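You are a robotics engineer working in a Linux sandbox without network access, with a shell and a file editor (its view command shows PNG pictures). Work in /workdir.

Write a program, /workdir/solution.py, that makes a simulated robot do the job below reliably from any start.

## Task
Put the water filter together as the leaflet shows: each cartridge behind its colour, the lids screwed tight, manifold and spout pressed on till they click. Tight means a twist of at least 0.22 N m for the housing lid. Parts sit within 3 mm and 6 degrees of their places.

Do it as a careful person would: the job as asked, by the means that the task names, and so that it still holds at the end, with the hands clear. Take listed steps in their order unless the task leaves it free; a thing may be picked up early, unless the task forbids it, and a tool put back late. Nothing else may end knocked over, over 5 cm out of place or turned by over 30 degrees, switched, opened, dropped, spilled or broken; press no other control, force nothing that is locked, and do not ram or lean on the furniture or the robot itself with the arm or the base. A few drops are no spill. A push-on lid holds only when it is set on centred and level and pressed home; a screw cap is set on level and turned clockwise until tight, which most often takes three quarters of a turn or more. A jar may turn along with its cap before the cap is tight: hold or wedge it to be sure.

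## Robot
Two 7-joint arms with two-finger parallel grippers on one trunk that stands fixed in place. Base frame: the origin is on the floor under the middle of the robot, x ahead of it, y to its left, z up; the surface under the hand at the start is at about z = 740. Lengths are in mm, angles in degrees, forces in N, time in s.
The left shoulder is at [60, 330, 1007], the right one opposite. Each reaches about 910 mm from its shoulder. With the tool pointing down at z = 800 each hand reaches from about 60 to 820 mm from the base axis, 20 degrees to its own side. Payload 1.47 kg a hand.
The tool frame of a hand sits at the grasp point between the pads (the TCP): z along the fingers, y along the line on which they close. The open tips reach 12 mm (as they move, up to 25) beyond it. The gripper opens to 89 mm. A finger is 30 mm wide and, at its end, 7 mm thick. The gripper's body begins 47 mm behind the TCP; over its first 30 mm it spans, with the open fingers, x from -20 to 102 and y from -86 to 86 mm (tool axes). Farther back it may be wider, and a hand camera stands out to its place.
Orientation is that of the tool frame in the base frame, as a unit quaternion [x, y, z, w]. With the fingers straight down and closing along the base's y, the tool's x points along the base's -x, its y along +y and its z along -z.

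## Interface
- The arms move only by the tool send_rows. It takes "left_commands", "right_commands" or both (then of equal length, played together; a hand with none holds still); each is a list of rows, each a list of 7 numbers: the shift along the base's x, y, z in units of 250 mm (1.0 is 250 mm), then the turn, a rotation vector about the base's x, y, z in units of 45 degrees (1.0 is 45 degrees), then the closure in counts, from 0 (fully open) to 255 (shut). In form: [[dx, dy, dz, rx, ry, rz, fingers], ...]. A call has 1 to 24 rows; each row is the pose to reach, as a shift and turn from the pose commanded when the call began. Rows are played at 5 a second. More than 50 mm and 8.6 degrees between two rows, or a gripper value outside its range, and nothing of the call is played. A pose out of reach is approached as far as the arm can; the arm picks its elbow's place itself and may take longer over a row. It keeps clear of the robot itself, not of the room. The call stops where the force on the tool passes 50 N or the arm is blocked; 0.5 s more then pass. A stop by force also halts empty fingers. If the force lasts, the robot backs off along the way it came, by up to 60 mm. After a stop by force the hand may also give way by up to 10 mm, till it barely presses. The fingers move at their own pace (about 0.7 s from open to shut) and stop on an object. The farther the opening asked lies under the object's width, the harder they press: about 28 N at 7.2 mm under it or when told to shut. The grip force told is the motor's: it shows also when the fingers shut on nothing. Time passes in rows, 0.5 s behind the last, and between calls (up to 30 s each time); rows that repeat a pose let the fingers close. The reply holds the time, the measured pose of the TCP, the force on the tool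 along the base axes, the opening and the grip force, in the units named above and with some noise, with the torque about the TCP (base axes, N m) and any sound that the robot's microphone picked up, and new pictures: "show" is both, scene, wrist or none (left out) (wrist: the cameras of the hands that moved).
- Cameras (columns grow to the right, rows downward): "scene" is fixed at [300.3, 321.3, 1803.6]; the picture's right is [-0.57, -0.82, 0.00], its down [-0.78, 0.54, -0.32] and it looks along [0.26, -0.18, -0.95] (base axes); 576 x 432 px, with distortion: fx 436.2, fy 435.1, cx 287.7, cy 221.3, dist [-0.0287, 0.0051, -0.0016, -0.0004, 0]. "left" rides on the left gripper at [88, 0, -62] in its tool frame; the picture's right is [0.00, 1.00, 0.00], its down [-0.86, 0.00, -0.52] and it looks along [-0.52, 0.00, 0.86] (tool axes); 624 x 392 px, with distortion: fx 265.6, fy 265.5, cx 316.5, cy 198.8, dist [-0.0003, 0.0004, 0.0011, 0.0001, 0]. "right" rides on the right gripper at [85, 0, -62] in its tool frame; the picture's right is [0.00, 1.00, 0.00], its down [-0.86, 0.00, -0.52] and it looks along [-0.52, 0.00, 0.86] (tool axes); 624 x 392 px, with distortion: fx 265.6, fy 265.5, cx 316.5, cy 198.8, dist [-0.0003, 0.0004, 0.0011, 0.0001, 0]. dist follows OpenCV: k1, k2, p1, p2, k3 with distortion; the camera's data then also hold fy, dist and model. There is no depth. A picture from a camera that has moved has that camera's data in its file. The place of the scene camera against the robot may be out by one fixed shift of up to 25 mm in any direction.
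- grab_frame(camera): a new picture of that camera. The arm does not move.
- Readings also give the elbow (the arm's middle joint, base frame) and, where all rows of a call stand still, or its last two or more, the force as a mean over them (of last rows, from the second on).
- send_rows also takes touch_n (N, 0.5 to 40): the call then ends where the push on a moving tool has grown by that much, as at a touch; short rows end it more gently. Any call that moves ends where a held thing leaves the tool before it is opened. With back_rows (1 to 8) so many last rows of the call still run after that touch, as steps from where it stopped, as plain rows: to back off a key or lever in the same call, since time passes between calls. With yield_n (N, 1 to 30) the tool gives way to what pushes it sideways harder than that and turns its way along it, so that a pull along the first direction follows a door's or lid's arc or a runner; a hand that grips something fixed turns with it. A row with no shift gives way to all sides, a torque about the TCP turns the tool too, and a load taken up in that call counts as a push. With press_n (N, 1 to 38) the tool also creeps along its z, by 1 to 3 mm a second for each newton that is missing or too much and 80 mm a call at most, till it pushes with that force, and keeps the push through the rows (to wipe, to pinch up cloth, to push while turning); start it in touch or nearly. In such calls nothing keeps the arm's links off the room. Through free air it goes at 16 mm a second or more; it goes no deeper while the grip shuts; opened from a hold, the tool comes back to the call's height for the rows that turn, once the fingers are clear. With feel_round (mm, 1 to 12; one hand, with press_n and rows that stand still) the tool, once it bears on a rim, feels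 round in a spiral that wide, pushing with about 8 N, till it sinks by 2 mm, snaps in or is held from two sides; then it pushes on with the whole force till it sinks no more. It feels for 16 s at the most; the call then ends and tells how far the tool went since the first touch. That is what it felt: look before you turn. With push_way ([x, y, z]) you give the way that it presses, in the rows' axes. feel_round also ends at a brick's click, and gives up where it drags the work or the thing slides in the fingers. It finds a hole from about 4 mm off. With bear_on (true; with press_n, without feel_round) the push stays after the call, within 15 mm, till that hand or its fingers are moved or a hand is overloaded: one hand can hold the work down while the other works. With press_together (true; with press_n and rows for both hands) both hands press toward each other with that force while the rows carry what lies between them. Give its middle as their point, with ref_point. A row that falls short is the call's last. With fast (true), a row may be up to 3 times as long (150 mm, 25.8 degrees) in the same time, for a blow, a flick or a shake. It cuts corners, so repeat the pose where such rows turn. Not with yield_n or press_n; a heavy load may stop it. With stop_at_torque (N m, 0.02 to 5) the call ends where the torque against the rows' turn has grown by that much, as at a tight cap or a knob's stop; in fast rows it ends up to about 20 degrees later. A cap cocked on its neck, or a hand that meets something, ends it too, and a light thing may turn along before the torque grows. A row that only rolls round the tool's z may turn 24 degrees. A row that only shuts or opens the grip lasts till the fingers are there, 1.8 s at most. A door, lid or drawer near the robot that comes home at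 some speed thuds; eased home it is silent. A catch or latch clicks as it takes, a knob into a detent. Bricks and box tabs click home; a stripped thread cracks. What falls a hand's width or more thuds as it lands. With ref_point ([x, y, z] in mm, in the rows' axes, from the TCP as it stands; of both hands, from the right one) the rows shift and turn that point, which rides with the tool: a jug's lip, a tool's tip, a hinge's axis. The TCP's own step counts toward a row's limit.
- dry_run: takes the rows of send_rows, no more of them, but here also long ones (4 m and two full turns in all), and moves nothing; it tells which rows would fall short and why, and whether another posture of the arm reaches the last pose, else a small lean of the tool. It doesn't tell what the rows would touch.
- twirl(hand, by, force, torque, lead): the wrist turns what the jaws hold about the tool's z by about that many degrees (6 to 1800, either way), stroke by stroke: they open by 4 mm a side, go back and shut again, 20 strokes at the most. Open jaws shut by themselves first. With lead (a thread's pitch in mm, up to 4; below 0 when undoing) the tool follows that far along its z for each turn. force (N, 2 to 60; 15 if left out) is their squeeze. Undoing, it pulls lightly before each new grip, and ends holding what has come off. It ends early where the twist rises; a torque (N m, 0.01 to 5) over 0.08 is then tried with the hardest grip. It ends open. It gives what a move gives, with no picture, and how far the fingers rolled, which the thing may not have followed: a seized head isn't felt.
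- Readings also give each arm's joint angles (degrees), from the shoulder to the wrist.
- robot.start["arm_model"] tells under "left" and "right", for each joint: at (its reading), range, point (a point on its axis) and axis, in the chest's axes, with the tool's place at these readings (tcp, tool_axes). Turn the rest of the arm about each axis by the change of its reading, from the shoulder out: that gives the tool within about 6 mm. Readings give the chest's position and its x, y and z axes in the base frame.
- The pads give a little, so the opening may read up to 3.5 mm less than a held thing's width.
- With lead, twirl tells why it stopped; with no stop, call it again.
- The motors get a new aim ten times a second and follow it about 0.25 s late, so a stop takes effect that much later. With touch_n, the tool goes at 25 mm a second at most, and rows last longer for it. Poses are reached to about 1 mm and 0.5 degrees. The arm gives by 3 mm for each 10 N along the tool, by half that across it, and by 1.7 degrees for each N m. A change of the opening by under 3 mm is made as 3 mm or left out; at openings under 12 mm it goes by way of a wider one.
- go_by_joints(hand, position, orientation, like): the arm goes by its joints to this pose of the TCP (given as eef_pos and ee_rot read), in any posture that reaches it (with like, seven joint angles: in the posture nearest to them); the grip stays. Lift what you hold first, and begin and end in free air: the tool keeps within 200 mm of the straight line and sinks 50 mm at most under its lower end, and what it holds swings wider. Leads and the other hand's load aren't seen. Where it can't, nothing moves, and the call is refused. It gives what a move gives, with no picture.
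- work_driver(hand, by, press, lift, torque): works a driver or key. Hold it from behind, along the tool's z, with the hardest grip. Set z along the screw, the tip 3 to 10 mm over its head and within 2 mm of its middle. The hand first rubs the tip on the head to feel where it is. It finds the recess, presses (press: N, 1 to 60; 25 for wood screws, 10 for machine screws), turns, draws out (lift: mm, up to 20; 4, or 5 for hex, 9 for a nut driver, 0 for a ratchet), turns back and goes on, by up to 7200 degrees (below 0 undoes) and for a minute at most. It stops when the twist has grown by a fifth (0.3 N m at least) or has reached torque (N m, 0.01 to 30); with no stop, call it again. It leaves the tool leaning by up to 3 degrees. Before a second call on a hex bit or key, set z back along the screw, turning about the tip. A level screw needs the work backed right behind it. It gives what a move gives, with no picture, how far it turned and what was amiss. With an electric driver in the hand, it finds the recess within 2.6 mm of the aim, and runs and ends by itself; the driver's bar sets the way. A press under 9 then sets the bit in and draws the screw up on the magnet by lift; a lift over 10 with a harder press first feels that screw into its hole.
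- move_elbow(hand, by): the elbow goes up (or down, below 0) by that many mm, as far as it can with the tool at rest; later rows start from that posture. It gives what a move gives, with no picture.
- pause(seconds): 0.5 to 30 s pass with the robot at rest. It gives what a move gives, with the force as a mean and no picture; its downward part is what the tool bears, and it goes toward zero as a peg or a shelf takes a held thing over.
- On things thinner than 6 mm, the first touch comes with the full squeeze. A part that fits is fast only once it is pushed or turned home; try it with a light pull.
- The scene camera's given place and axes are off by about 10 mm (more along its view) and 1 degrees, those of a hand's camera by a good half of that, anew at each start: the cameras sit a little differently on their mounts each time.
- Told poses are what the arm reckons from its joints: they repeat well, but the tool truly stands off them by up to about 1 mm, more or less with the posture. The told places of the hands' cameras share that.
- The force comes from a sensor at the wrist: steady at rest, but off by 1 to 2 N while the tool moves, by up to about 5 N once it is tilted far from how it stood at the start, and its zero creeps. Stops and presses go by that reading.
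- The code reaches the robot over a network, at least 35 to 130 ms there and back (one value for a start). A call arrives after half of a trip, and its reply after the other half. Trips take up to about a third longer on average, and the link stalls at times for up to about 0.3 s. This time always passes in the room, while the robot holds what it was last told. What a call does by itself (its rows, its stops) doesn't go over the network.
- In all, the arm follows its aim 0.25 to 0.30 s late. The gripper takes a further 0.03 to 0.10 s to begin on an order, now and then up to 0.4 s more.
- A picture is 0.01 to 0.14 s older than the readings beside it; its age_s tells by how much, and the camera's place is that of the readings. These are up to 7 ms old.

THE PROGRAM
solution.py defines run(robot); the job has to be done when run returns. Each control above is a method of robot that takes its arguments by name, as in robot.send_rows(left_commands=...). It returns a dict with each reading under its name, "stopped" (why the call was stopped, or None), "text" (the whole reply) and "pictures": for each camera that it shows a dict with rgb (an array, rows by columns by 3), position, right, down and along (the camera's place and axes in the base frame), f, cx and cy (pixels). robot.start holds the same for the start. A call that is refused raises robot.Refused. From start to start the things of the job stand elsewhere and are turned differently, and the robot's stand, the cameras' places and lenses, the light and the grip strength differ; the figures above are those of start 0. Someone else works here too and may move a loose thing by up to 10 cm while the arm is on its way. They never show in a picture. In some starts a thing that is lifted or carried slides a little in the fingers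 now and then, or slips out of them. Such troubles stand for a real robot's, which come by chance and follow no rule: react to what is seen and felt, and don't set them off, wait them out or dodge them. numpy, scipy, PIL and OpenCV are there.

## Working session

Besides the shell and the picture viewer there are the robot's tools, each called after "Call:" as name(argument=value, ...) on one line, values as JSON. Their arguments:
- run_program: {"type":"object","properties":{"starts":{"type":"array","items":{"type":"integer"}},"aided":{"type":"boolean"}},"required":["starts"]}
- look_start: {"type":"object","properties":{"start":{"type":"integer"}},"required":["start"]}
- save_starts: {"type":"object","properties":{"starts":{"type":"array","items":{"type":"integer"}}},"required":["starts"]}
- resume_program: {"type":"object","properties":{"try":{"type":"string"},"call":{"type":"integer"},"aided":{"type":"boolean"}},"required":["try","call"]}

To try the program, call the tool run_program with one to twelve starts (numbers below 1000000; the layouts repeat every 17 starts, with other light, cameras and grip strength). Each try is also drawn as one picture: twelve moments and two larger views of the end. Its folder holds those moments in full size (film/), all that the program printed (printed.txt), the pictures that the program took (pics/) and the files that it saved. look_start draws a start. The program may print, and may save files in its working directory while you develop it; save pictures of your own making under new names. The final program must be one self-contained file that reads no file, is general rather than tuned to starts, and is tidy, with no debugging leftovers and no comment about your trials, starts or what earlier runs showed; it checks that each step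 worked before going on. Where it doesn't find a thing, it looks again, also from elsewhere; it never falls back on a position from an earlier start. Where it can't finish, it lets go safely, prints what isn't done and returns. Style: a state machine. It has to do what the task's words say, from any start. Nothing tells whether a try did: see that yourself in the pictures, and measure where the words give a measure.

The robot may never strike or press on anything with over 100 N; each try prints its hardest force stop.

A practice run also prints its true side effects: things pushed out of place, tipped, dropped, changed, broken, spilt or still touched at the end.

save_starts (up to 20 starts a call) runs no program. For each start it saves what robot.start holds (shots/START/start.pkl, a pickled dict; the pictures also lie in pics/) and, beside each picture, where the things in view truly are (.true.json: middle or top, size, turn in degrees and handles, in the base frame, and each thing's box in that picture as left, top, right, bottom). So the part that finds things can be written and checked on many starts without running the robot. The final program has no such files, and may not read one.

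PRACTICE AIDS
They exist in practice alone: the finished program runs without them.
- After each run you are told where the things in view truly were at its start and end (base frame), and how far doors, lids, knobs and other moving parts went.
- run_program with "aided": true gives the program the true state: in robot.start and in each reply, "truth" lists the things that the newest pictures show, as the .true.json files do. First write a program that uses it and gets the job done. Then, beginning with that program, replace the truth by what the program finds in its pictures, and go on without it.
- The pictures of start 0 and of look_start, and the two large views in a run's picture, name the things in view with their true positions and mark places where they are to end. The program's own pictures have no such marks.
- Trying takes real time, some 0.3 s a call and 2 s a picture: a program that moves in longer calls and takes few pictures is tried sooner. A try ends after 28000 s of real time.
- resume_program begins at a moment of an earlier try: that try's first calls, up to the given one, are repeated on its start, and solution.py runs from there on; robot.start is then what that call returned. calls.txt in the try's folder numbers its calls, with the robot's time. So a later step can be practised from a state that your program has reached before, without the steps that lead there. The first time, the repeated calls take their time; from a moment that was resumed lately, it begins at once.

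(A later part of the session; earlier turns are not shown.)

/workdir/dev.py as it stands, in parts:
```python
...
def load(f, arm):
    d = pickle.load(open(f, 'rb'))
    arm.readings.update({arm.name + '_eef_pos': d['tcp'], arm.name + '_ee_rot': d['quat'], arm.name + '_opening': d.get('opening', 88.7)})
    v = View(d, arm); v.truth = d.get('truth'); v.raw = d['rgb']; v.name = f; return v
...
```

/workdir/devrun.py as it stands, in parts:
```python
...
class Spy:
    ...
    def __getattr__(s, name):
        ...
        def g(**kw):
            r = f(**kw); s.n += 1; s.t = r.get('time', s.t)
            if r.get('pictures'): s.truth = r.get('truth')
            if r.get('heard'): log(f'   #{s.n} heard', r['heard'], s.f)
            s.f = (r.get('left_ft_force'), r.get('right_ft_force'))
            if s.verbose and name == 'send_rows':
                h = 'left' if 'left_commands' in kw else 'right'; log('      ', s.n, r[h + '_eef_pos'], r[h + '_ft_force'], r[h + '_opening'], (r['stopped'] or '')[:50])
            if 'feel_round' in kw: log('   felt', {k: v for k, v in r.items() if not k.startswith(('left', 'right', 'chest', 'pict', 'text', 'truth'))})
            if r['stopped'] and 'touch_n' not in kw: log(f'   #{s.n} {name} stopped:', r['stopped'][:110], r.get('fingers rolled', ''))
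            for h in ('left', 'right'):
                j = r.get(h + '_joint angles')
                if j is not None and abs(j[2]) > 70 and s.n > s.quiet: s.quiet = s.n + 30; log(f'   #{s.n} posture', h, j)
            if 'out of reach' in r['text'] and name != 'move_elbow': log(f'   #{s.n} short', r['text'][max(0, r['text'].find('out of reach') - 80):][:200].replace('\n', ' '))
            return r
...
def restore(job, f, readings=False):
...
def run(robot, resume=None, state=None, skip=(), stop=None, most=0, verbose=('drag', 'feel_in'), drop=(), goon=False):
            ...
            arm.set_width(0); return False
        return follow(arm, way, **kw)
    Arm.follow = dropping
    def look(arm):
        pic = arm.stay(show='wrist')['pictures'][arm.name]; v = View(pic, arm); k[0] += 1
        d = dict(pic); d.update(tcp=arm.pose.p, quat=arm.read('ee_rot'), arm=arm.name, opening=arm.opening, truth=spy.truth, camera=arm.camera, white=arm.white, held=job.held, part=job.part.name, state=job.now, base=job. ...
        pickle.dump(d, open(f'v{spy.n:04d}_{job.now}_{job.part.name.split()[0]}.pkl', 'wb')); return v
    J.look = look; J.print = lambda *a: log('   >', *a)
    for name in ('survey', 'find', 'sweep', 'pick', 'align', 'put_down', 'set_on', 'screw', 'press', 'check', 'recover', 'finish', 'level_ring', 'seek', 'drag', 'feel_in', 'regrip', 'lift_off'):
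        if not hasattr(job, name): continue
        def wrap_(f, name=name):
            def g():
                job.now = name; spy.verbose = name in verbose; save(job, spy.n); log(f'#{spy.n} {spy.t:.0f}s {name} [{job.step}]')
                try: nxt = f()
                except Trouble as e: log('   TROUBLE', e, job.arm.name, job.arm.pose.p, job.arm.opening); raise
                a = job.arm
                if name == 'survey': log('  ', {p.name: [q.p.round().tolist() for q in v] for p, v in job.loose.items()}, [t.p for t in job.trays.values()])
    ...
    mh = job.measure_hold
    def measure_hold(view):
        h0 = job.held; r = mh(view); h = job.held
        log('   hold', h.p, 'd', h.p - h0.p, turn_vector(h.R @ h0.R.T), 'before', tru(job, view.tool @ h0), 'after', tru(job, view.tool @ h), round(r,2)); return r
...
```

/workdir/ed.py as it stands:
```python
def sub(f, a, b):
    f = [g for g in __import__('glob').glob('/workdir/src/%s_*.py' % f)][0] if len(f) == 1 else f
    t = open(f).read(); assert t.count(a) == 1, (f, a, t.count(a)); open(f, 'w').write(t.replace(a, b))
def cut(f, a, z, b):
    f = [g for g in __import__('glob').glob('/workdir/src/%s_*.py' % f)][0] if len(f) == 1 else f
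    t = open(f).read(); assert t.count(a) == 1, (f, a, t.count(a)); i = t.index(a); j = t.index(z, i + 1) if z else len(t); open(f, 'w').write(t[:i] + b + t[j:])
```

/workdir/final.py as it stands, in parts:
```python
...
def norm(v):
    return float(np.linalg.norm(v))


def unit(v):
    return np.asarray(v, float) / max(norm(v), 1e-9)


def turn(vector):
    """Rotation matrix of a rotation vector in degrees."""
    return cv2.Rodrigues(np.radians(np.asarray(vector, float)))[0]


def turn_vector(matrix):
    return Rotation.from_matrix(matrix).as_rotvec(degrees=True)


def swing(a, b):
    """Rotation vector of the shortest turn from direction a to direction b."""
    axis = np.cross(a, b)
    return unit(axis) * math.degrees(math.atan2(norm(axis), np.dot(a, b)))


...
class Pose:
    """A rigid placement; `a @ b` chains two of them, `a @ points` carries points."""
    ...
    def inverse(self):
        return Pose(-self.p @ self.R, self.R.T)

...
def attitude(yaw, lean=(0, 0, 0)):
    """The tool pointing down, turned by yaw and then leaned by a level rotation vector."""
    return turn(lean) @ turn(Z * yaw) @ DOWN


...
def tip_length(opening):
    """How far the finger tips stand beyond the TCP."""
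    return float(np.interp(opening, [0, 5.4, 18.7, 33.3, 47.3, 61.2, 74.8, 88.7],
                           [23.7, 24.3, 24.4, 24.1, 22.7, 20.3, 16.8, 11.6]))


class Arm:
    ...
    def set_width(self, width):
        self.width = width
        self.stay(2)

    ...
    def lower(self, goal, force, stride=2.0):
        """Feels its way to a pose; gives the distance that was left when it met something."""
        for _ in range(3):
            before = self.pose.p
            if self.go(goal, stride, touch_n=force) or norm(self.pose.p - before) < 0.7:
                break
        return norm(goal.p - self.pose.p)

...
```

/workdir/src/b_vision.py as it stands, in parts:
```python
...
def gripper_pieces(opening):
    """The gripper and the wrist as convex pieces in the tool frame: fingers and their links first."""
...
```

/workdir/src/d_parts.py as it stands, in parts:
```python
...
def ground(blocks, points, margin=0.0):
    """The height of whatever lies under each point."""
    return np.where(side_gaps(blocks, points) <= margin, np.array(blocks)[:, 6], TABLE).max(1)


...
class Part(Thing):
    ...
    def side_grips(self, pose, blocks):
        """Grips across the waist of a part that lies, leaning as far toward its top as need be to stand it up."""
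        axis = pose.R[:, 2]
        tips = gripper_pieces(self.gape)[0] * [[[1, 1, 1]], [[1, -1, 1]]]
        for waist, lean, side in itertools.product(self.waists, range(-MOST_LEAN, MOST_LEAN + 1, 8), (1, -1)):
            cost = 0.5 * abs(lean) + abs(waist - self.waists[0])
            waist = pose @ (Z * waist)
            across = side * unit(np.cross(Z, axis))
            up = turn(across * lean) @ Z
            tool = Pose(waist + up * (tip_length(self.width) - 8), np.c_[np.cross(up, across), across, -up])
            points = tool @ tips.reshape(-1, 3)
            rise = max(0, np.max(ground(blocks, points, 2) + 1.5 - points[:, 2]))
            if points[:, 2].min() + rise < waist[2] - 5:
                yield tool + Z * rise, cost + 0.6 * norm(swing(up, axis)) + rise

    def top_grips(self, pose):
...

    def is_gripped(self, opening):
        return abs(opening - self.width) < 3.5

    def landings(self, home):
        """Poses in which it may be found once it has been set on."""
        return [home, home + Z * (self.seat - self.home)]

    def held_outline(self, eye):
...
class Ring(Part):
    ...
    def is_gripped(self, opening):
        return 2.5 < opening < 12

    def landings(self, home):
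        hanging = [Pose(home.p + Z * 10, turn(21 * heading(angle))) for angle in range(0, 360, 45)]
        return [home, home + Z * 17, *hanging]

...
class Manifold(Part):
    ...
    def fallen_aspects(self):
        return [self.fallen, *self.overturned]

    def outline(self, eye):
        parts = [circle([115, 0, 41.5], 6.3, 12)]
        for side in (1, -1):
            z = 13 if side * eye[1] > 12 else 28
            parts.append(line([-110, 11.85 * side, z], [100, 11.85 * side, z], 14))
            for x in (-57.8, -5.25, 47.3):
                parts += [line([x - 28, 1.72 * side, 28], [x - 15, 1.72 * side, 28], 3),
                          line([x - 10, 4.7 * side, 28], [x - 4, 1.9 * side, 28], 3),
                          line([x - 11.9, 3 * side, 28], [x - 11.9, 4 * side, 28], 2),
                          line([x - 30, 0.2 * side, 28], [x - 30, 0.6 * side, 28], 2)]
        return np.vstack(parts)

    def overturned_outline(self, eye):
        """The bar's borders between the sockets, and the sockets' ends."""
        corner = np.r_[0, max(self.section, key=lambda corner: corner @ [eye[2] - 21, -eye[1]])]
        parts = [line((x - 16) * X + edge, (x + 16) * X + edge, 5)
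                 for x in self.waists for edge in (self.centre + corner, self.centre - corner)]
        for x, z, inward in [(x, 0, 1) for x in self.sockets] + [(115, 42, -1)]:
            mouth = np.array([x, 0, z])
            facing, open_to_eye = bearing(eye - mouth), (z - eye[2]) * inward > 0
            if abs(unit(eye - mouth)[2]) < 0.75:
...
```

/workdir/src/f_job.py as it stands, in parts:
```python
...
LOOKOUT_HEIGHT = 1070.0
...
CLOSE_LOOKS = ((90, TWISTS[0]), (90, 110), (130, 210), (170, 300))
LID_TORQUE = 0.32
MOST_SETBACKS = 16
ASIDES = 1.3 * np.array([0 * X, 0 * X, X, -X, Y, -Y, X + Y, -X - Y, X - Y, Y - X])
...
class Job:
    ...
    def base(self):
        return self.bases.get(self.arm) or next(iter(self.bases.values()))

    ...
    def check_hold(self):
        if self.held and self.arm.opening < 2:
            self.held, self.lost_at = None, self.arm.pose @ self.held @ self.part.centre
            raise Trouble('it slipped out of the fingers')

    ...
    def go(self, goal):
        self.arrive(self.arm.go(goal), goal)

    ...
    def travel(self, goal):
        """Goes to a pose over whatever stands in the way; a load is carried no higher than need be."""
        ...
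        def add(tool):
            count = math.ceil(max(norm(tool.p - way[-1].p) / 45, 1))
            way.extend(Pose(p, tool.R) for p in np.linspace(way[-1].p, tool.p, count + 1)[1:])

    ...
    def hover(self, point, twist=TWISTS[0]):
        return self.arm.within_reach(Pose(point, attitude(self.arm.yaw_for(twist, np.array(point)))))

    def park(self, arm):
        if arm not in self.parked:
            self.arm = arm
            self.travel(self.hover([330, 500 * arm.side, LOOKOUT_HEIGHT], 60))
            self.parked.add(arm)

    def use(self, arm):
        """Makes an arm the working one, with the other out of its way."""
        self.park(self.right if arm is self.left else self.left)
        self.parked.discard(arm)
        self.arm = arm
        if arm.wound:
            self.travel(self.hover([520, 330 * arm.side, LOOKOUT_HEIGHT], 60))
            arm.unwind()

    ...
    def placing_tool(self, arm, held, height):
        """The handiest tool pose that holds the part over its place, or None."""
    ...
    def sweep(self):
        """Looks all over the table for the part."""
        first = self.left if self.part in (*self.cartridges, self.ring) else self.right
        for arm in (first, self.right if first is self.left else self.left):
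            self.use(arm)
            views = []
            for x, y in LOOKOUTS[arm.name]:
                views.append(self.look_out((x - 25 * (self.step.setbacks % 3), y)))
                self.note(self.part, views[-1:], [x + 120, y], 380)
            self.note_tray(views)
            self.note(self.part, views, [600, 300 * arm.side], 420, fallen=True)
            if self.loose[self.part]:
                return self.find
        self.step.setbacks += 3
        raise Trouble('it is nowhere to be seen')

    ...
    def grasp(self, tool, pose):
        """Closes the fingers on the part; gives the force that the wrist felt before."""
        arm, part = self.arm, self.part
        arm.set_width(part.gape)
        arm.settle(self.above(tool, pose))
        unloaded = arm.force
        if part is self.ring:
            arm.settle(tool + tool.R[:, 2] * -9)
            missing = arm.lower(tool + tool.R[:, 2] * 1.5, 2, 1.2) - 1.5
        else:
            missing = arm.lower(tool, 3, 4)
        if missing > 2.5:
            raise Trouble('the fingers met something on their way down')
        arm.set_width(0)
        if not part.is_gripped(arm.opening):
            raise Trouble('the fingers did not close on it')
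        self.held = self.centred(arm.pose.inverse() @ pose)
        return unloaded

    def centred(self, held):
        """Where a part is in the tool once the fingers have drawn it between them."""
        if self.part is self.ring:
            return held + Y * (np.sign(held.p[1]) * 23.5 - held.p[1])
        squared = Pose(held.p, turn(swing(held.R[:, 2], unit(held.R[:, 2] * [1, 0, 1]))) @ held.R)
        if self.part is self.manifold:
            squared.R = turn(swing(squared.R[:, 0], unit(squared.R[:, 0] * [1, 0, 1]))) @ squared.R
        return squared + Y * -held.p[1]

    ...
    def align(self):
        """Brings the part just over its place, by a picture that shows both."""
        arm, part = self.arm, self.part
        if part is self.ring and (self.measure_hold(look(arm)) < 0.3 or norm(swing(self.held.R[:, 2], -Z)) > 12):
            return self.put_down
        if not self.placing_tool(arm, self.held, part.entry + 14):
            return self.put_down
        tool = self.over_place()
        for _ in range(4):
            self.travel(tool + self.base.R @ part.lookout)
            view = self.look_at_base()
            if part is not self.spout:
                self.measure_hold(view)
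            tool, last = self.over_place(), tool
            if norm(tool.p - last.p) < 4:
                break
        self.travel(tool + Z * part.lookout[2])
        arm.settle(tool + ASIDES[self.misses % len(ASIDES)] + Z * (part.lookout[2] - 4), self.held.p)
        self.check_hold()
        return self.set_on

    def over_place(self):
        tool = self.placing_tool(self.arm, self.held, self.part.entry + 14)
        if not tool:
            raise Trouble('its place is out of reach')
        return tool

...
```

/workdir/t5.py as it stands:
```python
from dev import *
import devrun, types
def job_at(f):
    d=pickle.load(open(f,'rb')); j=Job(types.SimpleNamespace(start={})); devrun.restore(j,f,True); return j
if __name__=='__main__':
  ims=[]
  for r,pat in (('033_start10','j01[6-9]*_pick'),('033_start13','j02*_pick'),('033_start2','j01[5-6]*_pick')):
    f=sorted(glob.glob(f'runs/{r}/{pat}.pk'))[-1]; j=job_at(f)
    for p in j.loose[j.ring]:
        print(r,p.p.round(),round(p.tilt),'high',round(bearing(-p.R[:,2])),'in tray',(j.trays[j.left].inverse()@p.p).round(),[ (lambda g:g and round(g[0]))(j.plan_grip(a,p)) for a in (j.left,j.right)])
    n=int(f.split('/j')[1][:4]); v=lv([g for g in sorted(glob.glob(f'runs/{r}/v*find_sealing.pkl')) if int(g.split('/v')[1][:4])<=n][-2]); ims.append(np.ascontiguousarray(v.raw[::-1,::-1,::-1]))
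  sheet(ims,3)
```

```bash
cd /workdir && cat > e.py <<'E'
from ed import *
# generic: sink fingers
sub('d', '''        axis = pose.R[:, 2]
        tips = gripper_pieces(self.gape)[0] * [[[1, 1, 1]], [[1, -1, 1]]]
        for waist,''', '''        axis = pose.R[:, 2]
        for waist,''')
sub('d', '''            points = tool @ tips.reshape(-1, 3)
            rise = max(0, np.max(ground(blocks, points, 2) + 1.5 - points[:, 2]))
            if points[:, 2].min() + rise < waist[2] - 5:
                yield tool + Z * rise, cost + 0.6 * norm(swing(up, axis)) + rise
''', '''            yield from self.off_the_ground(tool, cost + 0.6 * norm(swing(up, axis)), blocks, waist[2] - 5)

    def off_the_ground(self, tool, cost, blocks, limit):
        """A grip raised till the finger tips are free, provided that they still reach below a limit."""
        tips = tool @ np.vstack(gripper_pieces(self.gape)[0:4:3])
        rise = max(0, np.max(ground(blocks, tips, 2) + 1.5 - tips[:, 2]))
        if tips[:, 2].min() + rise < limit:
            yield tool + Z * rise, cost + rise
''')
sub('d', '''    def is_gripped(self, opening):
        return abs(opening - self.width) < 3.5
''', '''    def is_gripped(self, opening):
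        return abs(opening - self.width) < 3.5

    def centred(self, held):
        """Where it is in the tool once the fingers have drawn it between them."""
        return Pose(held.p * [1, 0, 1], turn(swing(held.R[:, 2], unit(held.R[:, 2] * [1, 0, 1]))) @ held.R)
''')
sub('d', '''        return 2.5 < opening < 12
''', '''        return 2.5 < opening < 12

    def centred(self, held):
        return held + Y * (np.sign(held.p[1]) * 23.5 - held.p[1])
''')
sub('d', '''        return [self.fallen, *self.overturned]
''', '''        return [self.fallen, *self.overturned]

    def bar_grips(self, toward, leans=(0,)):
        """Grips between the sockets, in its own frame, on the face of the bar that looks most nearly a given way."""
        face = max((Z, Y, -Z, -Y), key=lambda face: face @ toward)
        for waist, spin, lean in itertools.product(self.waists, (1, -1), leans):
            R = np.c_[spin * X, np.cross(spin * X, face), -face] @ turn(Y * lean)
            yield Pose(self.centre + waist * X - (tip_length(self.width) - 9) * R[:, 2], R), abs(lean) + abs(waist) / 5

    def side_grips(self, pose, blocks):
        for grip, cost in self.bar_grips(pose.R[2], self.leans):
            middle = pose @ (self.centre + grip.p * X)
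            yield from self.off_the_ground(pose @ grip, cost, blocks, middle[2] - 2)

    def is_gripped(self, opening):
        return 10 < opening < 28

    def centred(self, held):
        across = max(held.R.T[1:], key=lambda axis: abs(axis[1]))
        R = turn(swing(across, np.sign(across[1]) * Y)) @ held.R
        return Pose((held @ self.centre) * [1, 0, 1] - R @ self.centre, R)
''')
cut('f', '''    def centred(self, held):''', '''    def measure_hold''', '')
sub('f', 'self.held = self.centred(arm.pose.inverse() @ pose)', 'self.held = part.centred(arm.pose.inverse() @ pose)')
sub('f', '''    def park(self, arm):
        if arm not in self.parked:
            self.arm = arm
            self.travel(self.hover([330, 500 * arm.side, LOOKOUT_HEIGHT], 60))
            self.parked.add(arm)
''', '''    def other(self, arm):
        return self.right if arm is self.left else self.left

    def out_of_the_way(self):
        return self.hover([330, 500 * self.arm.side, LOOKOUT_HEIGHT], 60)

    def park(self, arm):
        if arm not in self.parked:
            self.arm = arm
            self.travel(self.out_of_the_way())
            self.parked.add(arm)
''')
sub('f', 'self.park(self.right if arm is self.left else self.left)', 'self.park(self.other(arm))')
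sub('f', 'for arm in (first, self.right if first is self.left else self.left):', 'for arm in (first, self.other(first)):')
sub('f', '''        if not self.placing_tool(arm, self.held, part.entry + 14):
            return self.put_down
        tool = self.over_place()
''', '''        if part is self.manifold and norm(swing(self.held.R[:, 2], -Z)) > 60:
            return self.hand_over
        if not self.placing_tool(arm, self.held, part.entry + 14):
            return self.put_down
        tool = self.over_place()
''')
sub('f', '''    def over_place(self):
''', '''    def offer(self):
        """Holds the manifold level between the arms, its top toward the other hand; gives that hand's grip on it."""
        arm, part = self.arm, self.part
        other_side = unit(Z - arm.side * Y)
        square = Pose(R=min((grip.R for grip, _ in part.bar_grips(-self.held.R[2])),
                            key=lambda R: norm(turn_vector(self.held.R @ R))))
        turns = [turn(X * -45 * arm.side) @ attitude(yaw) @ square.R.T for yaw in (0, 180)]
        pose = Pose(R=max(turns, key=lambda R: R[:, 2] @ other_side))
        pose += np.array([self.base.p[0], 0, MEETING_HEIGHT]) - pose @ part.centre
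        self.travel(pose @ self.held.inverse())
        pose = arm.pose @ self.held
        grips = [pose @ grip for grip, _ in part.bar_grips(other_side @ pose.R)]
        return max(grips, key=lambda tool: abs((tool @ (27 * X) - arm.pose @ (27 * X))[0]))

    def hand_over(self):
        """Passes an overturned manifold to the other hand, which takes it a quarter turn nearer to its top."""
        giver, taker, part = self.arm, self.other(self.arm), self.part
        tool, back = self.offer(), Pose(-130 * Z)
        taker.width = HAND_OVER_GAPE
        if taker.go(tool @ back) and taker.lower(tool, 4, 4) < 2.5:
            taker.set_width(0)
        taken = part.is_gripped(taker.opening)
        if taken:
            self.held = part.centred(taker.pose.inverse() @ giver.pose @ self.held)
        keeper, self.arm = (taker, giver) if taken else (giver, taker)
        self.arm.set_width(HAND_OVER_GAPE)
        self.arm.go(self.arm.pose @ back)
        self.arm.go(self.out_of_the_way())
        self.arm, self.parked = keeper, {self.arm}
        self.check_hold()
        return self.hand_over if taken and norm(swing(self.held.R[:, 2], -Z)) > 60 else self.put_down

    def over_place(self):
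''')
sub('f', '''LID_TORQUE = 0.32
''', '''MEETING_HEIGHT, HAND_OVER_GAPE = 945.0, 45
LID_TORQUE = 0.32
''')
sub('devrun.py', "'regrip', 'lift_off'):", "'regrip', 'lift_off', 'hand_over'):")
E
python e.py; python t16.py '061_start58' manifold | cut -c1-170; cat stub.sh; tail -12 runs/061_start58/log.txt | cut -c1-150; grep -n "seek" runs/061_start{58,60,63,64,66,67}/log.txt runs/060_start51/log.txt| cut -c1-100
```

```text
061_start58/j0156_seek.pk manifold [((475.0, 5.0, 752.0), 90, 33)] 10s [(1, 91)]
#!/bin/sh
printf "import sys; sys.path.insert(0,'/workdir'); import devrun\ndef run(robot): devrun.run(robot$1)\n" > /workdir/solution.py
#138 429s pick [manifold]
   tool [ 600.  -260.6  775.3] lean [ 0. -0.  0.] twist 98 opening 23.6 held [-0.1  0.  28.7]
#151 449s align [manifold]
   #153 heard thud ([-0.7, -0.1, 0.0], [-0.5, 0.3, -0.4])
   DROPPED at [507.6  23.6 889.9] 17 25
   TROUBLE it slipped out of the fingers right [507.6  23.5 889.9] 0.0
   > manifold: it slipped out of the fingers
#154 456s recover [manifold]
#156 459s seek [manifold]
   loose []
#167 484s finish [manifold]
   > Not done: manifold, spout
runs/061_start58/log.txt:50:#156 459s seek [manifold]
runs/061_start60/log.txt:49:#155 461s seek [manifold]
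runs/061_start63/log.txt:49:#166 482s seek [manifold]
runs/061_start64/log.txt:49:#160 465s seek [manifold]
runs/061_start66/log.txt:59:#177 520s seek [manifold]
runs/061_start67/log.txt:49:#155 463s seek [manifold]
runs/060_start51/log.txt:116:#374 794s seek [manifold]
```

```bash
cd /workdir && python - <<'E'
from ed import *
sub('f','''        return max(grips, key=lambda tool: abs((tool @ (27 * X) - arm.pose @ (27 * X))[0]))''','''        return max(grips, key=lambda tool: abs((tool @ HAND_MIDDLE - arm.pose @ HAND_MIDDLE)[0]))''')
sub('f','''MEETING_HEIGHT, HAND_OVER_GAPE = 945.0, 45
''','''MEETING_HEIGHT, HAND_OVER_GAPE = 945.0, 45
HAND_MIDDLE = (27, 0, -70)
''')
E
./stub.sh ", resume='061_start58', skip=(0,1,2,3,4,5,10), verbose=('hand_over',)"; cat solution.py
```

```text
import sys; sys.path.insert(0,'/workdir'); import devrun
def run(robot): devrun.run(robot, resume='061_start58', skip=(0,1,2,3,4,5,10), verbose=('hand_over',))
```

Call:
resume_program(try="061_start58", call=156, aided=true)

```text
start 58: the program crashed; ended at 459 s after 0 calls; force stops 0; side effects: none; picture: runs/063_start58/film.png
truly, at the start (base frame, mm): water filter base middle [576.0, 38.0, 817.0], turned -91.0 degrees; sediment cartridge middle [645.0, 360.0, 796.0], turned -90.0 degrees; sealing ring middle [434.0, 292.0, 752.0], turned 74.0 degrees; carbon cartridge middle [662.0, 253.0, 796.0], turned 45.0 degrees; sealing ring middle [477.0, 441.0, 754.0], turned 48.0 degrees; mineral cartridge middle [646.0, 413.0, 796.0], turned 18.0 degrees; sealing ring middle [724.0, 355.0, 757.0], turned -155.0 degrees; housing lid middle [513.0, -163.0, 772.0], turned -63.0 degrees; housing lid middle [510.0, -260.0, 772.0], turned -90.0 degrees; housing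 lid middle [510.0, -343.0, 772.0], turned -90.0 degrees; pipe manifold middle [600.0, -260.0, 767.0], turned -90.0 degrees; swivel spout middle [675.0, -256.0, 795.0], turned -180.0 degrees; filter lid tray middle [585.0, -260.0, 758.0], turned -90.0 degrees
truly, at the end (base frame, mm): water filter base middle [575.0, 38.0, 817.0], turned -91.0 degrees; sediment cartridge middle [645.0, 360.0, 796.0], turned -90.0 degrees; sealing ring middle [434.0, 292.0, 752.0], turned 74.0 degrees; carbon cartridge middle [662.0, 253.0, 796.0], turned 45.0 degrees; sealing ring middle [477.0, 441.0, 754.0], turned 48.0 degrees; mineral cartridge middle [646.0, 413.0, 796.0], turned 18.0 degrees; sealing ring middle [724.0, 355.0, 757.0], turned -155.0 degrees; housing lid middle [583.0, -27.0, 866.0], turned 176.0 degrees; housing lid middle [584.0, 58.0, 866.0], turned 119.0 degrees; housing lid middle [586.0, 143.0, 866.0], turned 139.0 degrees; pipe manifold middle [475.0, 5.0, 752.0], turned -84.0 degrees; swivel spout middle [675.0, -256.0, 795.0], turned -180.0 degrees; water filter leaflet middle [846.0, 22.0, 873.0], turned -87.0 degrees; filter lid tray middle [585.0, -260.0, 758.0], turned -90.0 degrees; cartridge tray middle [585.0, 360.0, 748.0], turned -90.0 degrees
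Traceback (most recent call last):
  File "solution.py", line 2, in run
    def run(robot): devrun.run(robot, resume='061_start58', skip=(0,1,2,3,4,5,10), verbose=('hand_over',))
                    ~~~~~~~~~~^^^^^^^^^^^^^^^^^^^^^^^^^^^^^^^^^^^^^^^^^^^^^^^^^^^^^^^^^^^^^^^^^^^^^^^^^^^^
  File "/workdir/devrun.py", line 108, in run
    job.run()
    ~~~~~~~^^
  File "/workdir/src/f_job.py", line 63, in run
    state = state() if self.step.setbacks < MOST_SETBACKS else self.finish
            ~~~~~^^
  File "/workdir/devrun.py", line 107, in <lambda>
    now = restore(job, resume); first = [getattr(job, state or now)]; sv = job.survey; job.survey = lambda: (first.pop() if first else sv)()
                                                                                                            ~~~~~~~~~~~~~~~~~~~~~~~~~~~~~~^^
  File "/workdir/devrun.py", line 79, in g
    try: nxt = f()
               ~^^
  File "/workdir/src/f_job.py", line 437, in seek
    if norm((point - self.step.place(self.base, 0).p)[:2]) < 45 and self.sight_in_place():
             ~~~~~~^~~~~~~~~~~~~~~~~~~~~~~~~~~~~~~~~
TypeError: unsupported operand type(s) for -: 'NoneType' and 'float'
```

```bash
cd /workdir && python - <<'E'
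from ed import *
sub('devrun.py',"now = restore(job, resume); first","now = restore(job, resume); job.lost_at = job.arm.pose.p if now == 'seek' else None; first")
E
```

```text
(no output)
```

Call:
resume_program(try="061_start58", call=156, aided=true)

```text
start 58: the program ran to its end; ended at 646 s after 86 calls; force stops 0; side effects: none; picture: runs/064_start58/film.png
truly, at the start (base frame, mm): water filter base middle [576.0, 38.0, 817.0], turned -91.0 degrees; sediment cartridge middle [645.0, 360.0, 796.0], turned -90.0 degrees; sealing ring middle [434.0, 292.0, 752.0], turned 74.0 degrees; carbon cartridge middle [662.0, 253.0, 796.0], turned 45.0 degrees; sealing ring middle [477.0, 441.0, 754.0], turned 48.0 degrees; mineral cartridge middle [646.0, 413.0, 796.0], turned 18.0 degrees; sealing ring middle [724.0, 355.0, 757.0], turned -155.0 degrees; housing lid middle [513.0, -163.0, 772.0], turned -63.0 degrees; housing lid middle [510.0, -260.0, 772.0], turned -90.0 degrees; housing lid middle [510.0, -343.0, 772.0], turned -90.0 degrees; pipe manifold middle [600.0, -260.0, 767.0], turned -90.0 degrees; swivel spout middle [675.0, -256.0, 795.0], turned -180.0 degrees; filter lid tray middle [585.0, -260.0, 758.0], turned -90.0 degrees
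truly, at the end (base frame, mm): water filter base middle [575.0, 38.0, 817.0], turned -91.0 degrees; sediment cartridge middle [645.0, 360.0, 796.0], turned -90.0 degrees; sealing ring middle [434.0, 292.0, 752.0], turned 74.0 degrees; carbon cartridge middle [662.0, 253.0, 796.0], turned 45.0 degrees; sealing ring middle [477.0, 441.0, 754.0], turned 48.0 degrees; mineral cartridge middle [646.0, 413.0, 796.0], turned 18.0 degrees; sealing ring middle [724.0, 355.0, 757.0], turned -155.0 degrees; housing lid middle [583.0, -27.0, 866.0], turned 176.0 degrees; housing lid middle [584.0, 58.0, 866.0], turned 119.0 degrees; housing lid middle [586.0, 143.0, 866.0], turned 139.0 degrees; pipe manifold middle [584.0, 28.0, 902.0], turned -91.0 degrees; swivel spout middle [675.0, -256.0, 795.0], turned -180.0 degrees; cartridge tray middle [585.0, 360.0, 748.0], turned -90.0 degrees
```

```bash
cd /workdir && cut -c1-170 runs/064_start58/log.txt | head -70
```

```text
resume /workdir/runs/061_start58/j0156_seek.pk 0.39999999999997726
#0 0s seek [manifold]
   loose [([495.0, 7.0, 753.0], 91, 'err [-0.7 -0.1  0.2] tilt 91.4/90')]
#11 484s find [manifold]
   left [495.    7.1 752.3] err [-0.9  0.1  0.9] tilt 88.4/90
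#20 518s pick [manifold]
   tool [475.9  -6.6 768.3] lean [-0.2  1.6  0. ] twist 135 opening 15.2 held [-12.6 -21.   15.8]
#33 549s align [manifold]
#33 549s hand_over [manifold]
       34 [590.7, 10.8, 956.7] [-0.5, 0.0, -0.9] 14.9 
       35 [506.9, -103.1, 1048.8] [1.1, 0.4, -0.1] 45.0 
   #35 posture right [95.1, -23.3, -75.6, 119.9, 25.3, 54.0, -175.4]
       36 [505.6, -41.8, 987.2] [0.9, 0.4, 0.1] 45.0 
       37 [505.6, -11.7, 955.9] [1.0, 0.5, 0.0] 45.0 
       38 [505.4, -11.7, 955.9] [0.7, 0.2, 0.1] 23.9 
       39 [590.7, 10.8, 956.6] [-0.7, 0.1, -0.1] 45.3 
       40 [589.8, 101.9, 1048.0] [-0.6, 0.0, -0.8] 45.3 
       41 [329.9, 500.8, 1070.7] [-0.6, -0.3, -0.1] 45.3 
#41 573s put_down [manifold]
#46 584s find [manifold]
   right [ 526.1 -260.8  746. ] err [ 0.1 -0.8  0. ] tilt 0.0/0
#52 597s pick [manifold]
   tool [ 526.2 -260.8  775.3] lean [ 0. -0.  0.] twist 90 opening 23.6 held [-0.4 -0.  29.3]
#65 615s align [manifold]
   hold [-0.4 -0.  29.3] d [0. 0. 0.] [0. 0. 0.] before err [-0.1  0.1 -0.4] tilt 0.2/0 after err [-0.1  0.1 -0.4] tilt 0.2/0 0.82
#72 625s set_on [manifold]
   foot [ 0.1 -0.3 -0.6]
#74 629s press [manifold]
   #78 heard snap ([-0.7, -0.3, -0.3], [-1.8, 0.2, 13.4])
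#81 636s check [manifold]
   q 0.76 off [ 1.6 -0.6  1.6] err [ 0.  -0.   1.6] tilt 3.1/0 high 243
#85 642s finish [manifold]
   > The water filter is put together.
```

```bash
cd /workdir && python - <<'E'
import pickle,glob
d=pickle.load(open(sorted(glob.glob('shots/*/start.pkl'))[0],'rb'))
for h in ('left','right'):
    m=d['arm_model'][h]; print(h,[j['range'] for j in m['joints']] if 'joints' in m else m)
from ed import *
sub('devrun.py',"r[h + '_opening'], (r['stopped'] or '')[:50])","r[h + '_opening'], r[h + '_joint angles'], (r['stopped'] or '')[:50])")
E
./stub.sh ", resume='061_start66', skip=(0,1,2,3,4,5,10), verbose=('hand_over',)"
```

```text
left {'at': [40.4, -29.11, -19.88, 120.76, -9.47, 86.99, -156.6], 'range': [[-175.0, 175.0], [-116.0, 118.0], [-175.0, 175.0], [-3.0, 181.0], [-175.0, 175.0], [-95.0, 178.0], [-175.0, 175.0]], 'point': [[60.0, 330.0, 0.0], [60.0, 330.0, 0.0], [-48.6, 422.4, 256.0], [-4.1, 408.0, 280.0], [318.6, 282.4, 337.9], [318.6, 282.4, 337.9], [388.2, 252.2, 240.8]], 'axis': [[0.0, 0.0, -1.0], [0.6481, 0.7615, 0.0], [0.3705, -0.3153, -0.8737], [0.3833, 0.9087, -0.1654], [-0.9165, 0.3964, 0.0537], [0.3969, 0.9179, -0.0011], [0.0015, 0.0005, 1.0]], 'slides': [False, False, False, False, False, False, False], 'tcp': [388.0, 252.1, 91.0], 'tool_axes': [[-1.0, -0.0002, 0.0015], [-0.0002, 1.0, -0.0005], [-0.0015, -0.0005, -1.0]]}
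right {'at': [7.48, 19.1, 30.04, 90.18, -9.8, 73.49, -141.03], 'range': [[-175.0, 175.0], [-116.0, 118.0], [-175.0, 175.0], [-3.0, 181.0], [-175.0, 175.0], [-95.0, 178.0], [-175.0, 175.0]], 'point': [[60.0, -330.0, 0.0], [60.0, -330.0, 0.0], [155.1, -317.5, 276.9], [194.2, -285.9, 262.0], [474.7, -76.0, 237.1], [474.7, -76.0, 237.1], [533.6, -28.3, 140.0]], 'axis': [[0.0, 0.0, 1.0], [-0.1302, 0.9915, 0.0], [0.3244, 0.0426, 0.945], [-0.5817, 0.7967, 0.1638], [0.7449, 0.6027, -0.2862], [-0.6288, 0.7775, 0.0007], [-0.0021, -0.0008, -1.0]], 'slides': [False, False, False, False, False, False, False], 'tcp': [533.2, -28.4, -9.8], 'tool_axes': [[-1.0, 0.0, 0.0021], [0.0, 1.0, -0.0008], [-0.0021, -0.0008, -1.0]]}
```

Call:
resume_program(try="061_start66", call=177, aided=true)

```text
start 66: the program ran to its end; ended at 735 s after 95 calls; force stops 0; side effects: none; picture: runs/065_start66/film.png
truly, at the start (base frame, mm): water filter base middle [561.0, 197.0, 817.0], turned -93.0 degrees; sediment cartridge middle [627.0, 541.0, 796.0], turned -81.0 degrees; sealing ring middle [512.0, 658.0, 753.0], turned 134.0 degrees; carbon cartridge middle [629.0, 443.0, 796.0], turned 92.0 degrees; sealing ring middle [499.0, 500.0, 755.0], turned 13.0 degrees; mineral cartridge middle [645.0, 593.0, 796.0], turned -90.0 degrees; sealing ring middle [432.0, 353.0, 742.0], turned 158.0 degrees; housing lid middle [536.0, -13.0, 772.0], turned 121.0 degrees; housing lid middle [510.0, -110.0, 772.0], turned -90.0 degrees; housing lid middle [534.0, -198.0, 772.0], turned 127.0 degrees; pipe manifold middle [600.0, -110.0, 767.0], turned -90.0 degrees; swivel spout middle [675.0, -106.0, 795.0], turned -180.0 degrees; cartridge tray middle [585.0, 510.0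, 748.0], turned -90.0 degrees; filter lid tray middle [585.0, -110.0, 758.0], turned -90.0 degrees
truly, at the end (base frame, mm): water filter base middle [561.0, 197.0, 817.0], turned -95.0 degrees; sediment cartridge middle [627.0, 541.0, 796.0], turned -81.0 degrees; sealing ring middle [512.0, 658.0, 753.0], turned 134.0 degrees; carbon cartridge middle [629.0, 443.0, 796.0], turned 92.0 degrees; sealing ring middle [499.0, 500.0, 755.0], turned 13.0 degrees; mineral cartridge middle [645.0, 593.0, 796.0], turned -90.0 degrees; sealing ring middle [432.0, 353.0, 742.0], turned 158.0 degrees; housing lid middle [578.0, 301.0, 866.0], turned -61.0 degrees; housing lid middle [571.0, 216.0, 866.0], turned 126.0 degrees; housing lid middle [564.0, 132.0, 866.0], turned -37.0 degrees; pipe manifold middle [569.0, 186.0, 902.0], turned -95.0 degrees; swivel spout middle [675.0, -106.0, 795.0], turned -180.0 degrees; cartridge tray middle [585.0, 510.0, 748.0], turned -90.0 degrees
```

```bash
cd /workdir && cut -c1-170 runs/065_start66/log.txt | head -70
```

```text
resume /workdir/runs/061_start66/j0177_seek.pk 0.5398345637668567
#0 0s seek [manifold]
   loose [([590.0, 8.0, 784.0], 177, 'err [-0.3 -1.  -1.1] tilt 177.2/177')]
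#8 536s find [manifold]
   left [589.3   8.2 785.3] err [-0.8 -0.9  0.3] tilt 177.2/177
#17 568s pick [manifold]
   tool [517.3 -37.1 782.3] lean [-2.8  0.4  0. ] twist 71 opening 24.1 held [-84.5   0.   -5.9]
#31 600s align [manifold]
#31 600s hand_over [manifold]
       32 [478.1, 10.8, 957.3] [-0.4, -0.2, -1.6] 24.1 [-58.7, 39.6, 91.1, 130.7, 1.2, 28.1, -156.7] 
   #32 posture left [-58.7, 39.6, 91.1, 130.7, 1.2, 28.1, -156.7]
       33 [633.7, -104.3, 1049.9] [0.6, 0.1, 0.4] 45.1 [-2.2, 20.4, 11.3, 88.1, 43.4, 70.1, -6.4] 
       34 [634.3, -42.4, 988.2] [0.8, 0.1, 0.3] 45.1 [0.8, 25.5, 16.5, 91.5, 43.4, 58.4, -6.6] 
       35 [634.8, -11.3, 956.8] [0.6, 0.1, 0.4] 45.1 [3.4, 29.3, 17.6, 91.6, 44.4, 53.4, -7.1] 
       36 [634.3, -11.5, 956.8] [-0.6, 0.4, 0.6] 14.8 [3.4, 29.2, 17.6, 91.7, 44.4, 53.4, -7.2] 
       37 [478.6, 10.4, 957.2] [-0.4, -0.1, -0.5] 45.1 [-58.5, 39.6, 91.0, 130.5, 1.2, 28.1, -156.7] 
       38 [478.8, 102.5, 1050.1] [-0.6, -0.5, -0.5] 45.1 [-83.2, 43.7, 109.6, 127.0, -0.2, 48.0, -155.6] 
       39 [330.7, 500.5, 1069.9] [-0.2, 0.0, -0.8] 45.1 [-150.8, 46.1, 139.5, 126.6, -27.6, 91.7, -90.1] 
#39 622s hand_over [manifold]
       40 [518.7, -10.3, 975.7] [0.6, 0.4, -0.2] 14.8 [-13.2, 8.7, 37.5, 117.9, 51.4, 47.6, -154.1] 
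       41 [490.8, -10.6, 955.3] [0.2, 0.1, -0.2] 14.8 [-54.5, 26.5, 85.4, 127.4, 26.8, 31.6, -175.4] 
       42 [647.8, 102.8, 1048.4] [-0.3, -0.2, -0.7] 45.1 [-144.1, -29.1, 139.0, 81.3, 64.1, 84.8, -13.3] 
       43 [647.2, 41.4, 986.7] [-0.2, -0.3, -0.6] 45.1 [-139.0, -33.0, 141.9, 85.0, 67.5, 75.6, -14.8] 
       44 [647.1, 10.5, 955.3] [-0.3, -0.4, -0.7] 45.1 [-136.8, -36.4, 142.8, 85.0, 70.5, 72.1, -15.6] 
       45 [647.1, 10.4, 955.3] [-0.2, -0.1, -0.8] 24.1 [-136.8, -36.4, 142.8, 85.0, 70.6, 72.1, -15.6] 
       46 [490.1, -9.5, 955.3] [0.6, 0.2, 0.4] 45.1 [-54.3, 26.4, 85.3, 127.3, 26.8, 31.6, -175.3] 
       47 [490.7, -101.7, 1047.3] [0.2, 0.2, 0.4] 45.1 [-81.7, 40.2, 107.2, 124.9, 3.6, 48.2, -158.8] 
       48 [329.9, -501.0, 1070.4] [0.7, 0.4, 0.4] 45.1 [-152.3, 45.7, 140.4, 126.9, -27.2, 91.1, -90.8] 
#48 650s put_down [manifold]
#55 668s find [manifold]
   left [585.7 -49.4 746. ] err [-0.3 -0.4  0. ] tilt 0.0/0
#61 683s pick [manifold]
   #63 posture right [-152.1, 45.8, 140.3, 126.9, -27.3, 91.2, -90.7]
   tool [585.7 -49.3 775.3] lean [ 0. -0.  0.] twist 60 opening 24.1 held [-0.3  0.  29.7]
#71 700s align [manifold]
   hold [-0.3  0.  29.7] d [0. 0. 0.] [0. 0. 0.] before err [-0.1 -0.4 -0.3] tilt 0.0/0 after err [-0.1 -0.4 -0.3] tilt 0.0/0 0.76
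#78 712s set_on [manifold]
   foot [ 0.  -0.  -0.3]
#82 718s press [manifold]
   #87 heard snap ([-4.9, -2.6, 17.4], [0.6, 0.1, 0.3])
#90 726s check [manifold]
   #94 posture right [-151.9, 45.9, 140.3, 126.9, -27.4, 91.3, -90.6]
   q 0.68 off [ 1.7 -0.4  1.3] err [-0.1 -0.4  1.2] tilt 1.8/0 high 99
#94 732s finish [manifold]
   > The water filter is put together.
```

```bash
cd /workdir && python - <<'E'
from ed import *
sub('f','''np.array([self.base.p[0], 0, MEETING_HEIGHT])''','''np.array([min(self.base.p[0], 560), 0, MEETING_HEIGHT])''')
E
./stub.sh ", resume='06[01]_start', skip=(0,1,2,3,4,5,10), verbose=()"
```

```text
(no output)
```

Call:
resume_program(try="061_start60", call=155, aided=true)

```text
start 60: the program ran to its end; ended at 1387 s after 280 calls; force stops 0; side effects: none; picture: runs/066_start60/film.png
truly, at the start (base frame, mm): water filter base middle [435.0, 160.0, 817.0], turned -90.0 degrees; sediment cartridge middle [523.0, 465.0, 796.0], turned 18.0 degrees; sealing ring middle [457.0, 566.0, 758.0], turned 89.0 degrees; carbon cartridge middle [543.0, 377.0, 796.0], turned -89.0 degrees; sealing ring middle [363.0, 465.0, 755.0], turned 149.0 degrees; mineral cartridge middle [535.0, 549.0, 796.0], turned -72.0 degrees; sealing ring middle [361.0, 364.0, 756.0], turned 141.0 degrees; housing lid middle [404.0, -72.0, 772.0], turned -94.0 degrees; housing lid middle [398.0, -155.0, 772.0], turned -94.0 degrees; housing lid middle [392.0, -238.0, 772.0], turned -94.0 degrees; pipe manifold middle [488.0, -161.0, 767.0], turned -94.0 degrees; swivel spout middle [563.0, -162.0, 795.0], turned 176.0 degrees; cartridge tray middle [482.0, 459.0, 748.0], turned -89.0 degrees; filter lid tray middle [473.0,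 -160.0, 758.0], turned -94.0 degrees; water filter leaflet middle [748.0, 163.0, 873.0], turned -94.0 degrees
truly, at the end (base frame, mm): water filter base middle [433.0, 160.0, 817.0], turned -92.0 degrees; sediment cartridge middle [523.0, 465.0, 796.0], turned 18.0 degrees; sealing ring middle [457.0, 566.0, 758.0], turned 89.0 degrees; carbon cartridge middle [543.0, 377.0, 796.0], turned -89.0 degrees; sealing ring middle [363.0, 465.0, 755.0], turned 149.0 degrees; mineral cartridge middle [535.0, 549.0, 796.0], turned -72.0 degrees; sealing ring middle [361.0, 364.0, 756.0], turned 141.0 degrees; housing lid middle [440.0, 95.0, 866.0], turned 84.0 degrees; housing lid middle [443.0, 180.0, 866.0], turned 125.0 degrees; housing lid middle [446.0, 265.0, 866.0], turned 135.0 degrees; pipe manifold middle [318.0, 211.0, 752.0], turned -78.0 degrees; swivel spout middle [563.0, -162.0, 795.0], turned 176.0 degrees; cartridge tray middle [482.0, 459.0, 748.0], turned -89.0 degrees
```

Call:
resume_program(try="061_start63", call=166, aided=true)

```text
start 63: the program ran to its end; ended at 682 s after 91 calls; force stops 0; side effects: none; picture: runs/067_start63/film.png
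truly, at the start (base frame, mm): water filter base middle [561.0, 95.0, 817.0], turned -90.0 degrees; sediment cartridge middle [630.0, 441.0, 796.0], turned -7.0 degrees; sealing ring middle [730.0, 393.0, 742.0], turned 75.0 degrees; carbon cartridge middle [616.0, 312.0, 796.0], turned -92.0 degrees; sealing ring middle [428.0, 201.0, 742.0], turned -173.0 degrees; mineral cartridge middle [766.0, 473.0, 790.0], turned -174.0 degrees; sealing ring middle [456.0, 393.0, 753.0], turned -74.0 degrees; housing lid middle [526.0, -127.0, 772.0], turned -108.0 degrees; housing lid middle [521.0, -224.0, 772.0], turned 94.0 degrees; housing lid middle [520.0, -304.0, 772.0], turned 94.0 degrees; pipe manifold middle [592.0, -216.0, 767.0], turned -90.0 degrees; swivel spout middle [667.0, -211.0, 795.0], turned -179.0 degrees; cartridge tray middle [560.0, 397.0, 748.0], turned -92.0 degrees; filter lid tray middle [577.0, -216.0, 758.0], turned -90.0 degrees
truly, at the end (base frame, mm): water filter base middle [560.0, 94.0, 817.0], turned -92.0 degrees; carbon cartridge middle [616.0, 312.0, 796.0], turned -92.0 degrees; sealing ring middle [423.0, 202.0, 742.0], turned -172.0 degrees; sealing ring middle [456.0, 393.0, 753.0], turned -74.0 degrees; housing lid middle [568.0, 29.0, 866.0], turned -68.0 degrees; housing lid middle [570.0, 114.0, 866.0], turned -37.0 degrees; pipe manifold middle [569.0, 84.0, 902.0], turned -92.0 degrees; swivel spout middle [667.0, -211.0, 795.0], turned -179.0 degrees; cartridge tray middle [560.0, 397.0, 748.0], turned -92.0 degrees
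```

Call:
resume_program(try="061_start67", call=155, aided=true)

```text
start 67: the program ran to its end; ended at 612 s after 76 calls; force stops 0; side effects: none; picture: runs/068_start67/film.png
truly, at the start (base frame, mm): water filter base middle [497.0, 112.0, 817.0], turned -90.0 degrees; sediment cartridge middle [595.0, 410.0, 796.0], turned -90.0 degrees; sealing ring middle [490.0, 571.0, 751.0], turned -61.0 degrees; carbon cartridge middle [614.0, 305.0, 796.0], turned 123.0 degrees; sealing ring middle [444.0, 413.0, 754.0], turned -129.0 degrees; mineral cartridge middle [614.0, 461.0, 796.0], turned -96.0 degrees; sealing ring middle [623.0, 180.0, 742.0], turned 117.0 degrees; housing lid middle [455.0, -105.0, 772.0], turned -92.0 degrees; housing lid middle [453.0, -188.0, 772.0], turned -92.0 degrees; housing lid middle [451.0, -271.0, 772.0], turned -92.0 degrees; pipe manifold middle [543.0, -191.0, 767.0], turned -92.0 degrees; swivel spout middle [618.0, -189.0, 795.0], turned 179.0 degrees; filter lid tray middle [528.0, -190.0, 758.0], turned -92.0 degrees; cartridge tray middle [535.0, 410.0, 748.0], turned -90.0 degrees
truly, at the end (base frame, mm): water filter base middle [493.0, 111.0, 817.0], turned -91.0 degrees; sediment cartridge middle [595.0, 410.0, 796.0], turned -90.0 degrees; sealing ring middle [490.0, 571.0, 751.0], turned -61.0 degrees; carbon cartridge middle [614.0, 305.0, 796.0], turned 123.0 degrees; sealing ring middle [444.0, 413.0, 754.0], turned -129.0 degrees; mineral cartridge middle [614.0, 461.0, 796.0], turned -96.0 degrees; sealing ring middle [623.0, 180.0, 742.0], turned 117.0 degrees; housing lid middle [501.0, 46.0, 866.0], turned 87.0 degrees; housing lid middle [502.0, 131.0, 866.0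], turned 128.0 degrees; housing lid middle [504.0, 216.0, 866.0], turned 128.0 degrees; pipe manifold middle [381.0, 143.0, 752.0], turned -97.0 degrees; swivel spout middle [618.0, -189.0, 795.0], turned 179.0 degrees; cartridge tray middle [535.0, 410.0, 748.0], turned -90.0 degrees; filter lid tray middle [528.0, -190.0, 758.0], turned -92.0 degrees
```

Call:
resume_program(try="060_start51", call=374, aided=true)

```text
start 51: the program ran to its end; ended at 1462 s after 239 calls; force stops 0; side effects: none; picture: runs/069_start51/film.png
truly, at the start (base frame, mm): water filter base middle [575.0, 155.0, 817.0], turned -92.0 degrees; sediment cartridge middle [714.0, 459.0, 796.0], turned 179.0 degrees; sealing ring middle [535.0, 516.0, 753.0], turned -47.0 degrees; carbon cartridge middle [695.0, 377.0, 796.0], turned -90.0 degrees; sealing ring middle [491.0, 352.0, 754.0], turned 102.0 degrees; mineral cartridge middle [698.0, 625.0, 790.0], turned -11.0 degrees; sealing ring middle [600.0, 359.0, 753.0], turned -48.0 degrees; housing lid middle [560.0, -77.0, 772.0], turned -90.0 degrees; housing lid middle [560.0, -160.0, 772.0], turned -90.0 degrees; housing lid middle [560.0, -243.0, 772.0], turned -90.0 degrees; pipe manifold middle [650.0, -160.0, 767.0], turned -90.0 degrees; swivel spout middle [725.0, -156.0, 795.0], turned -180.0 degrees; filter lid tray middle [635.0, -160.0, 758.0], turned -90.0 degrees
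truly, at the end (base frame, mm): water filter base middle [570.0, 156.0, 817.0], turned -92.0 degrees; sediment cartridge middle [583.0, 259.0, 820.0], turned 156.0 degrees; sealing ring middle [579.0, 176.0, 837.0], turned -117.0 degrees; carbon cartridge middle [580.0, 176.0, 820.0], turned -122.0 degrees; sealing ring middle [583.0, 262.0, 837.0], turned 91.0 degrees; mineral cartridge middle [577.0, 91.0, 820.0], turned -61.0 degrees; sealing ring middle [577.0, 89.0, 837.0], turned 150.0 degrees; housing lid middle [583.0, 260.0, 866.0], turned 60.0 degrees; housing lid middle [580.0, 176.0, 866.0], turned 35.0 degrees; housing lid middle [576.0, 91.0, 866.0], turned 111.0 degrees; pipe manifold middle [622.0, -53.0, 764.0], turned -114.0 degrees; swivel spout middle [725.0, -156.0, 795.0], turned -180.0 degrees; cartridge tray middle [635.0, 460.0, 748.0], turned -90.0 degrees
```

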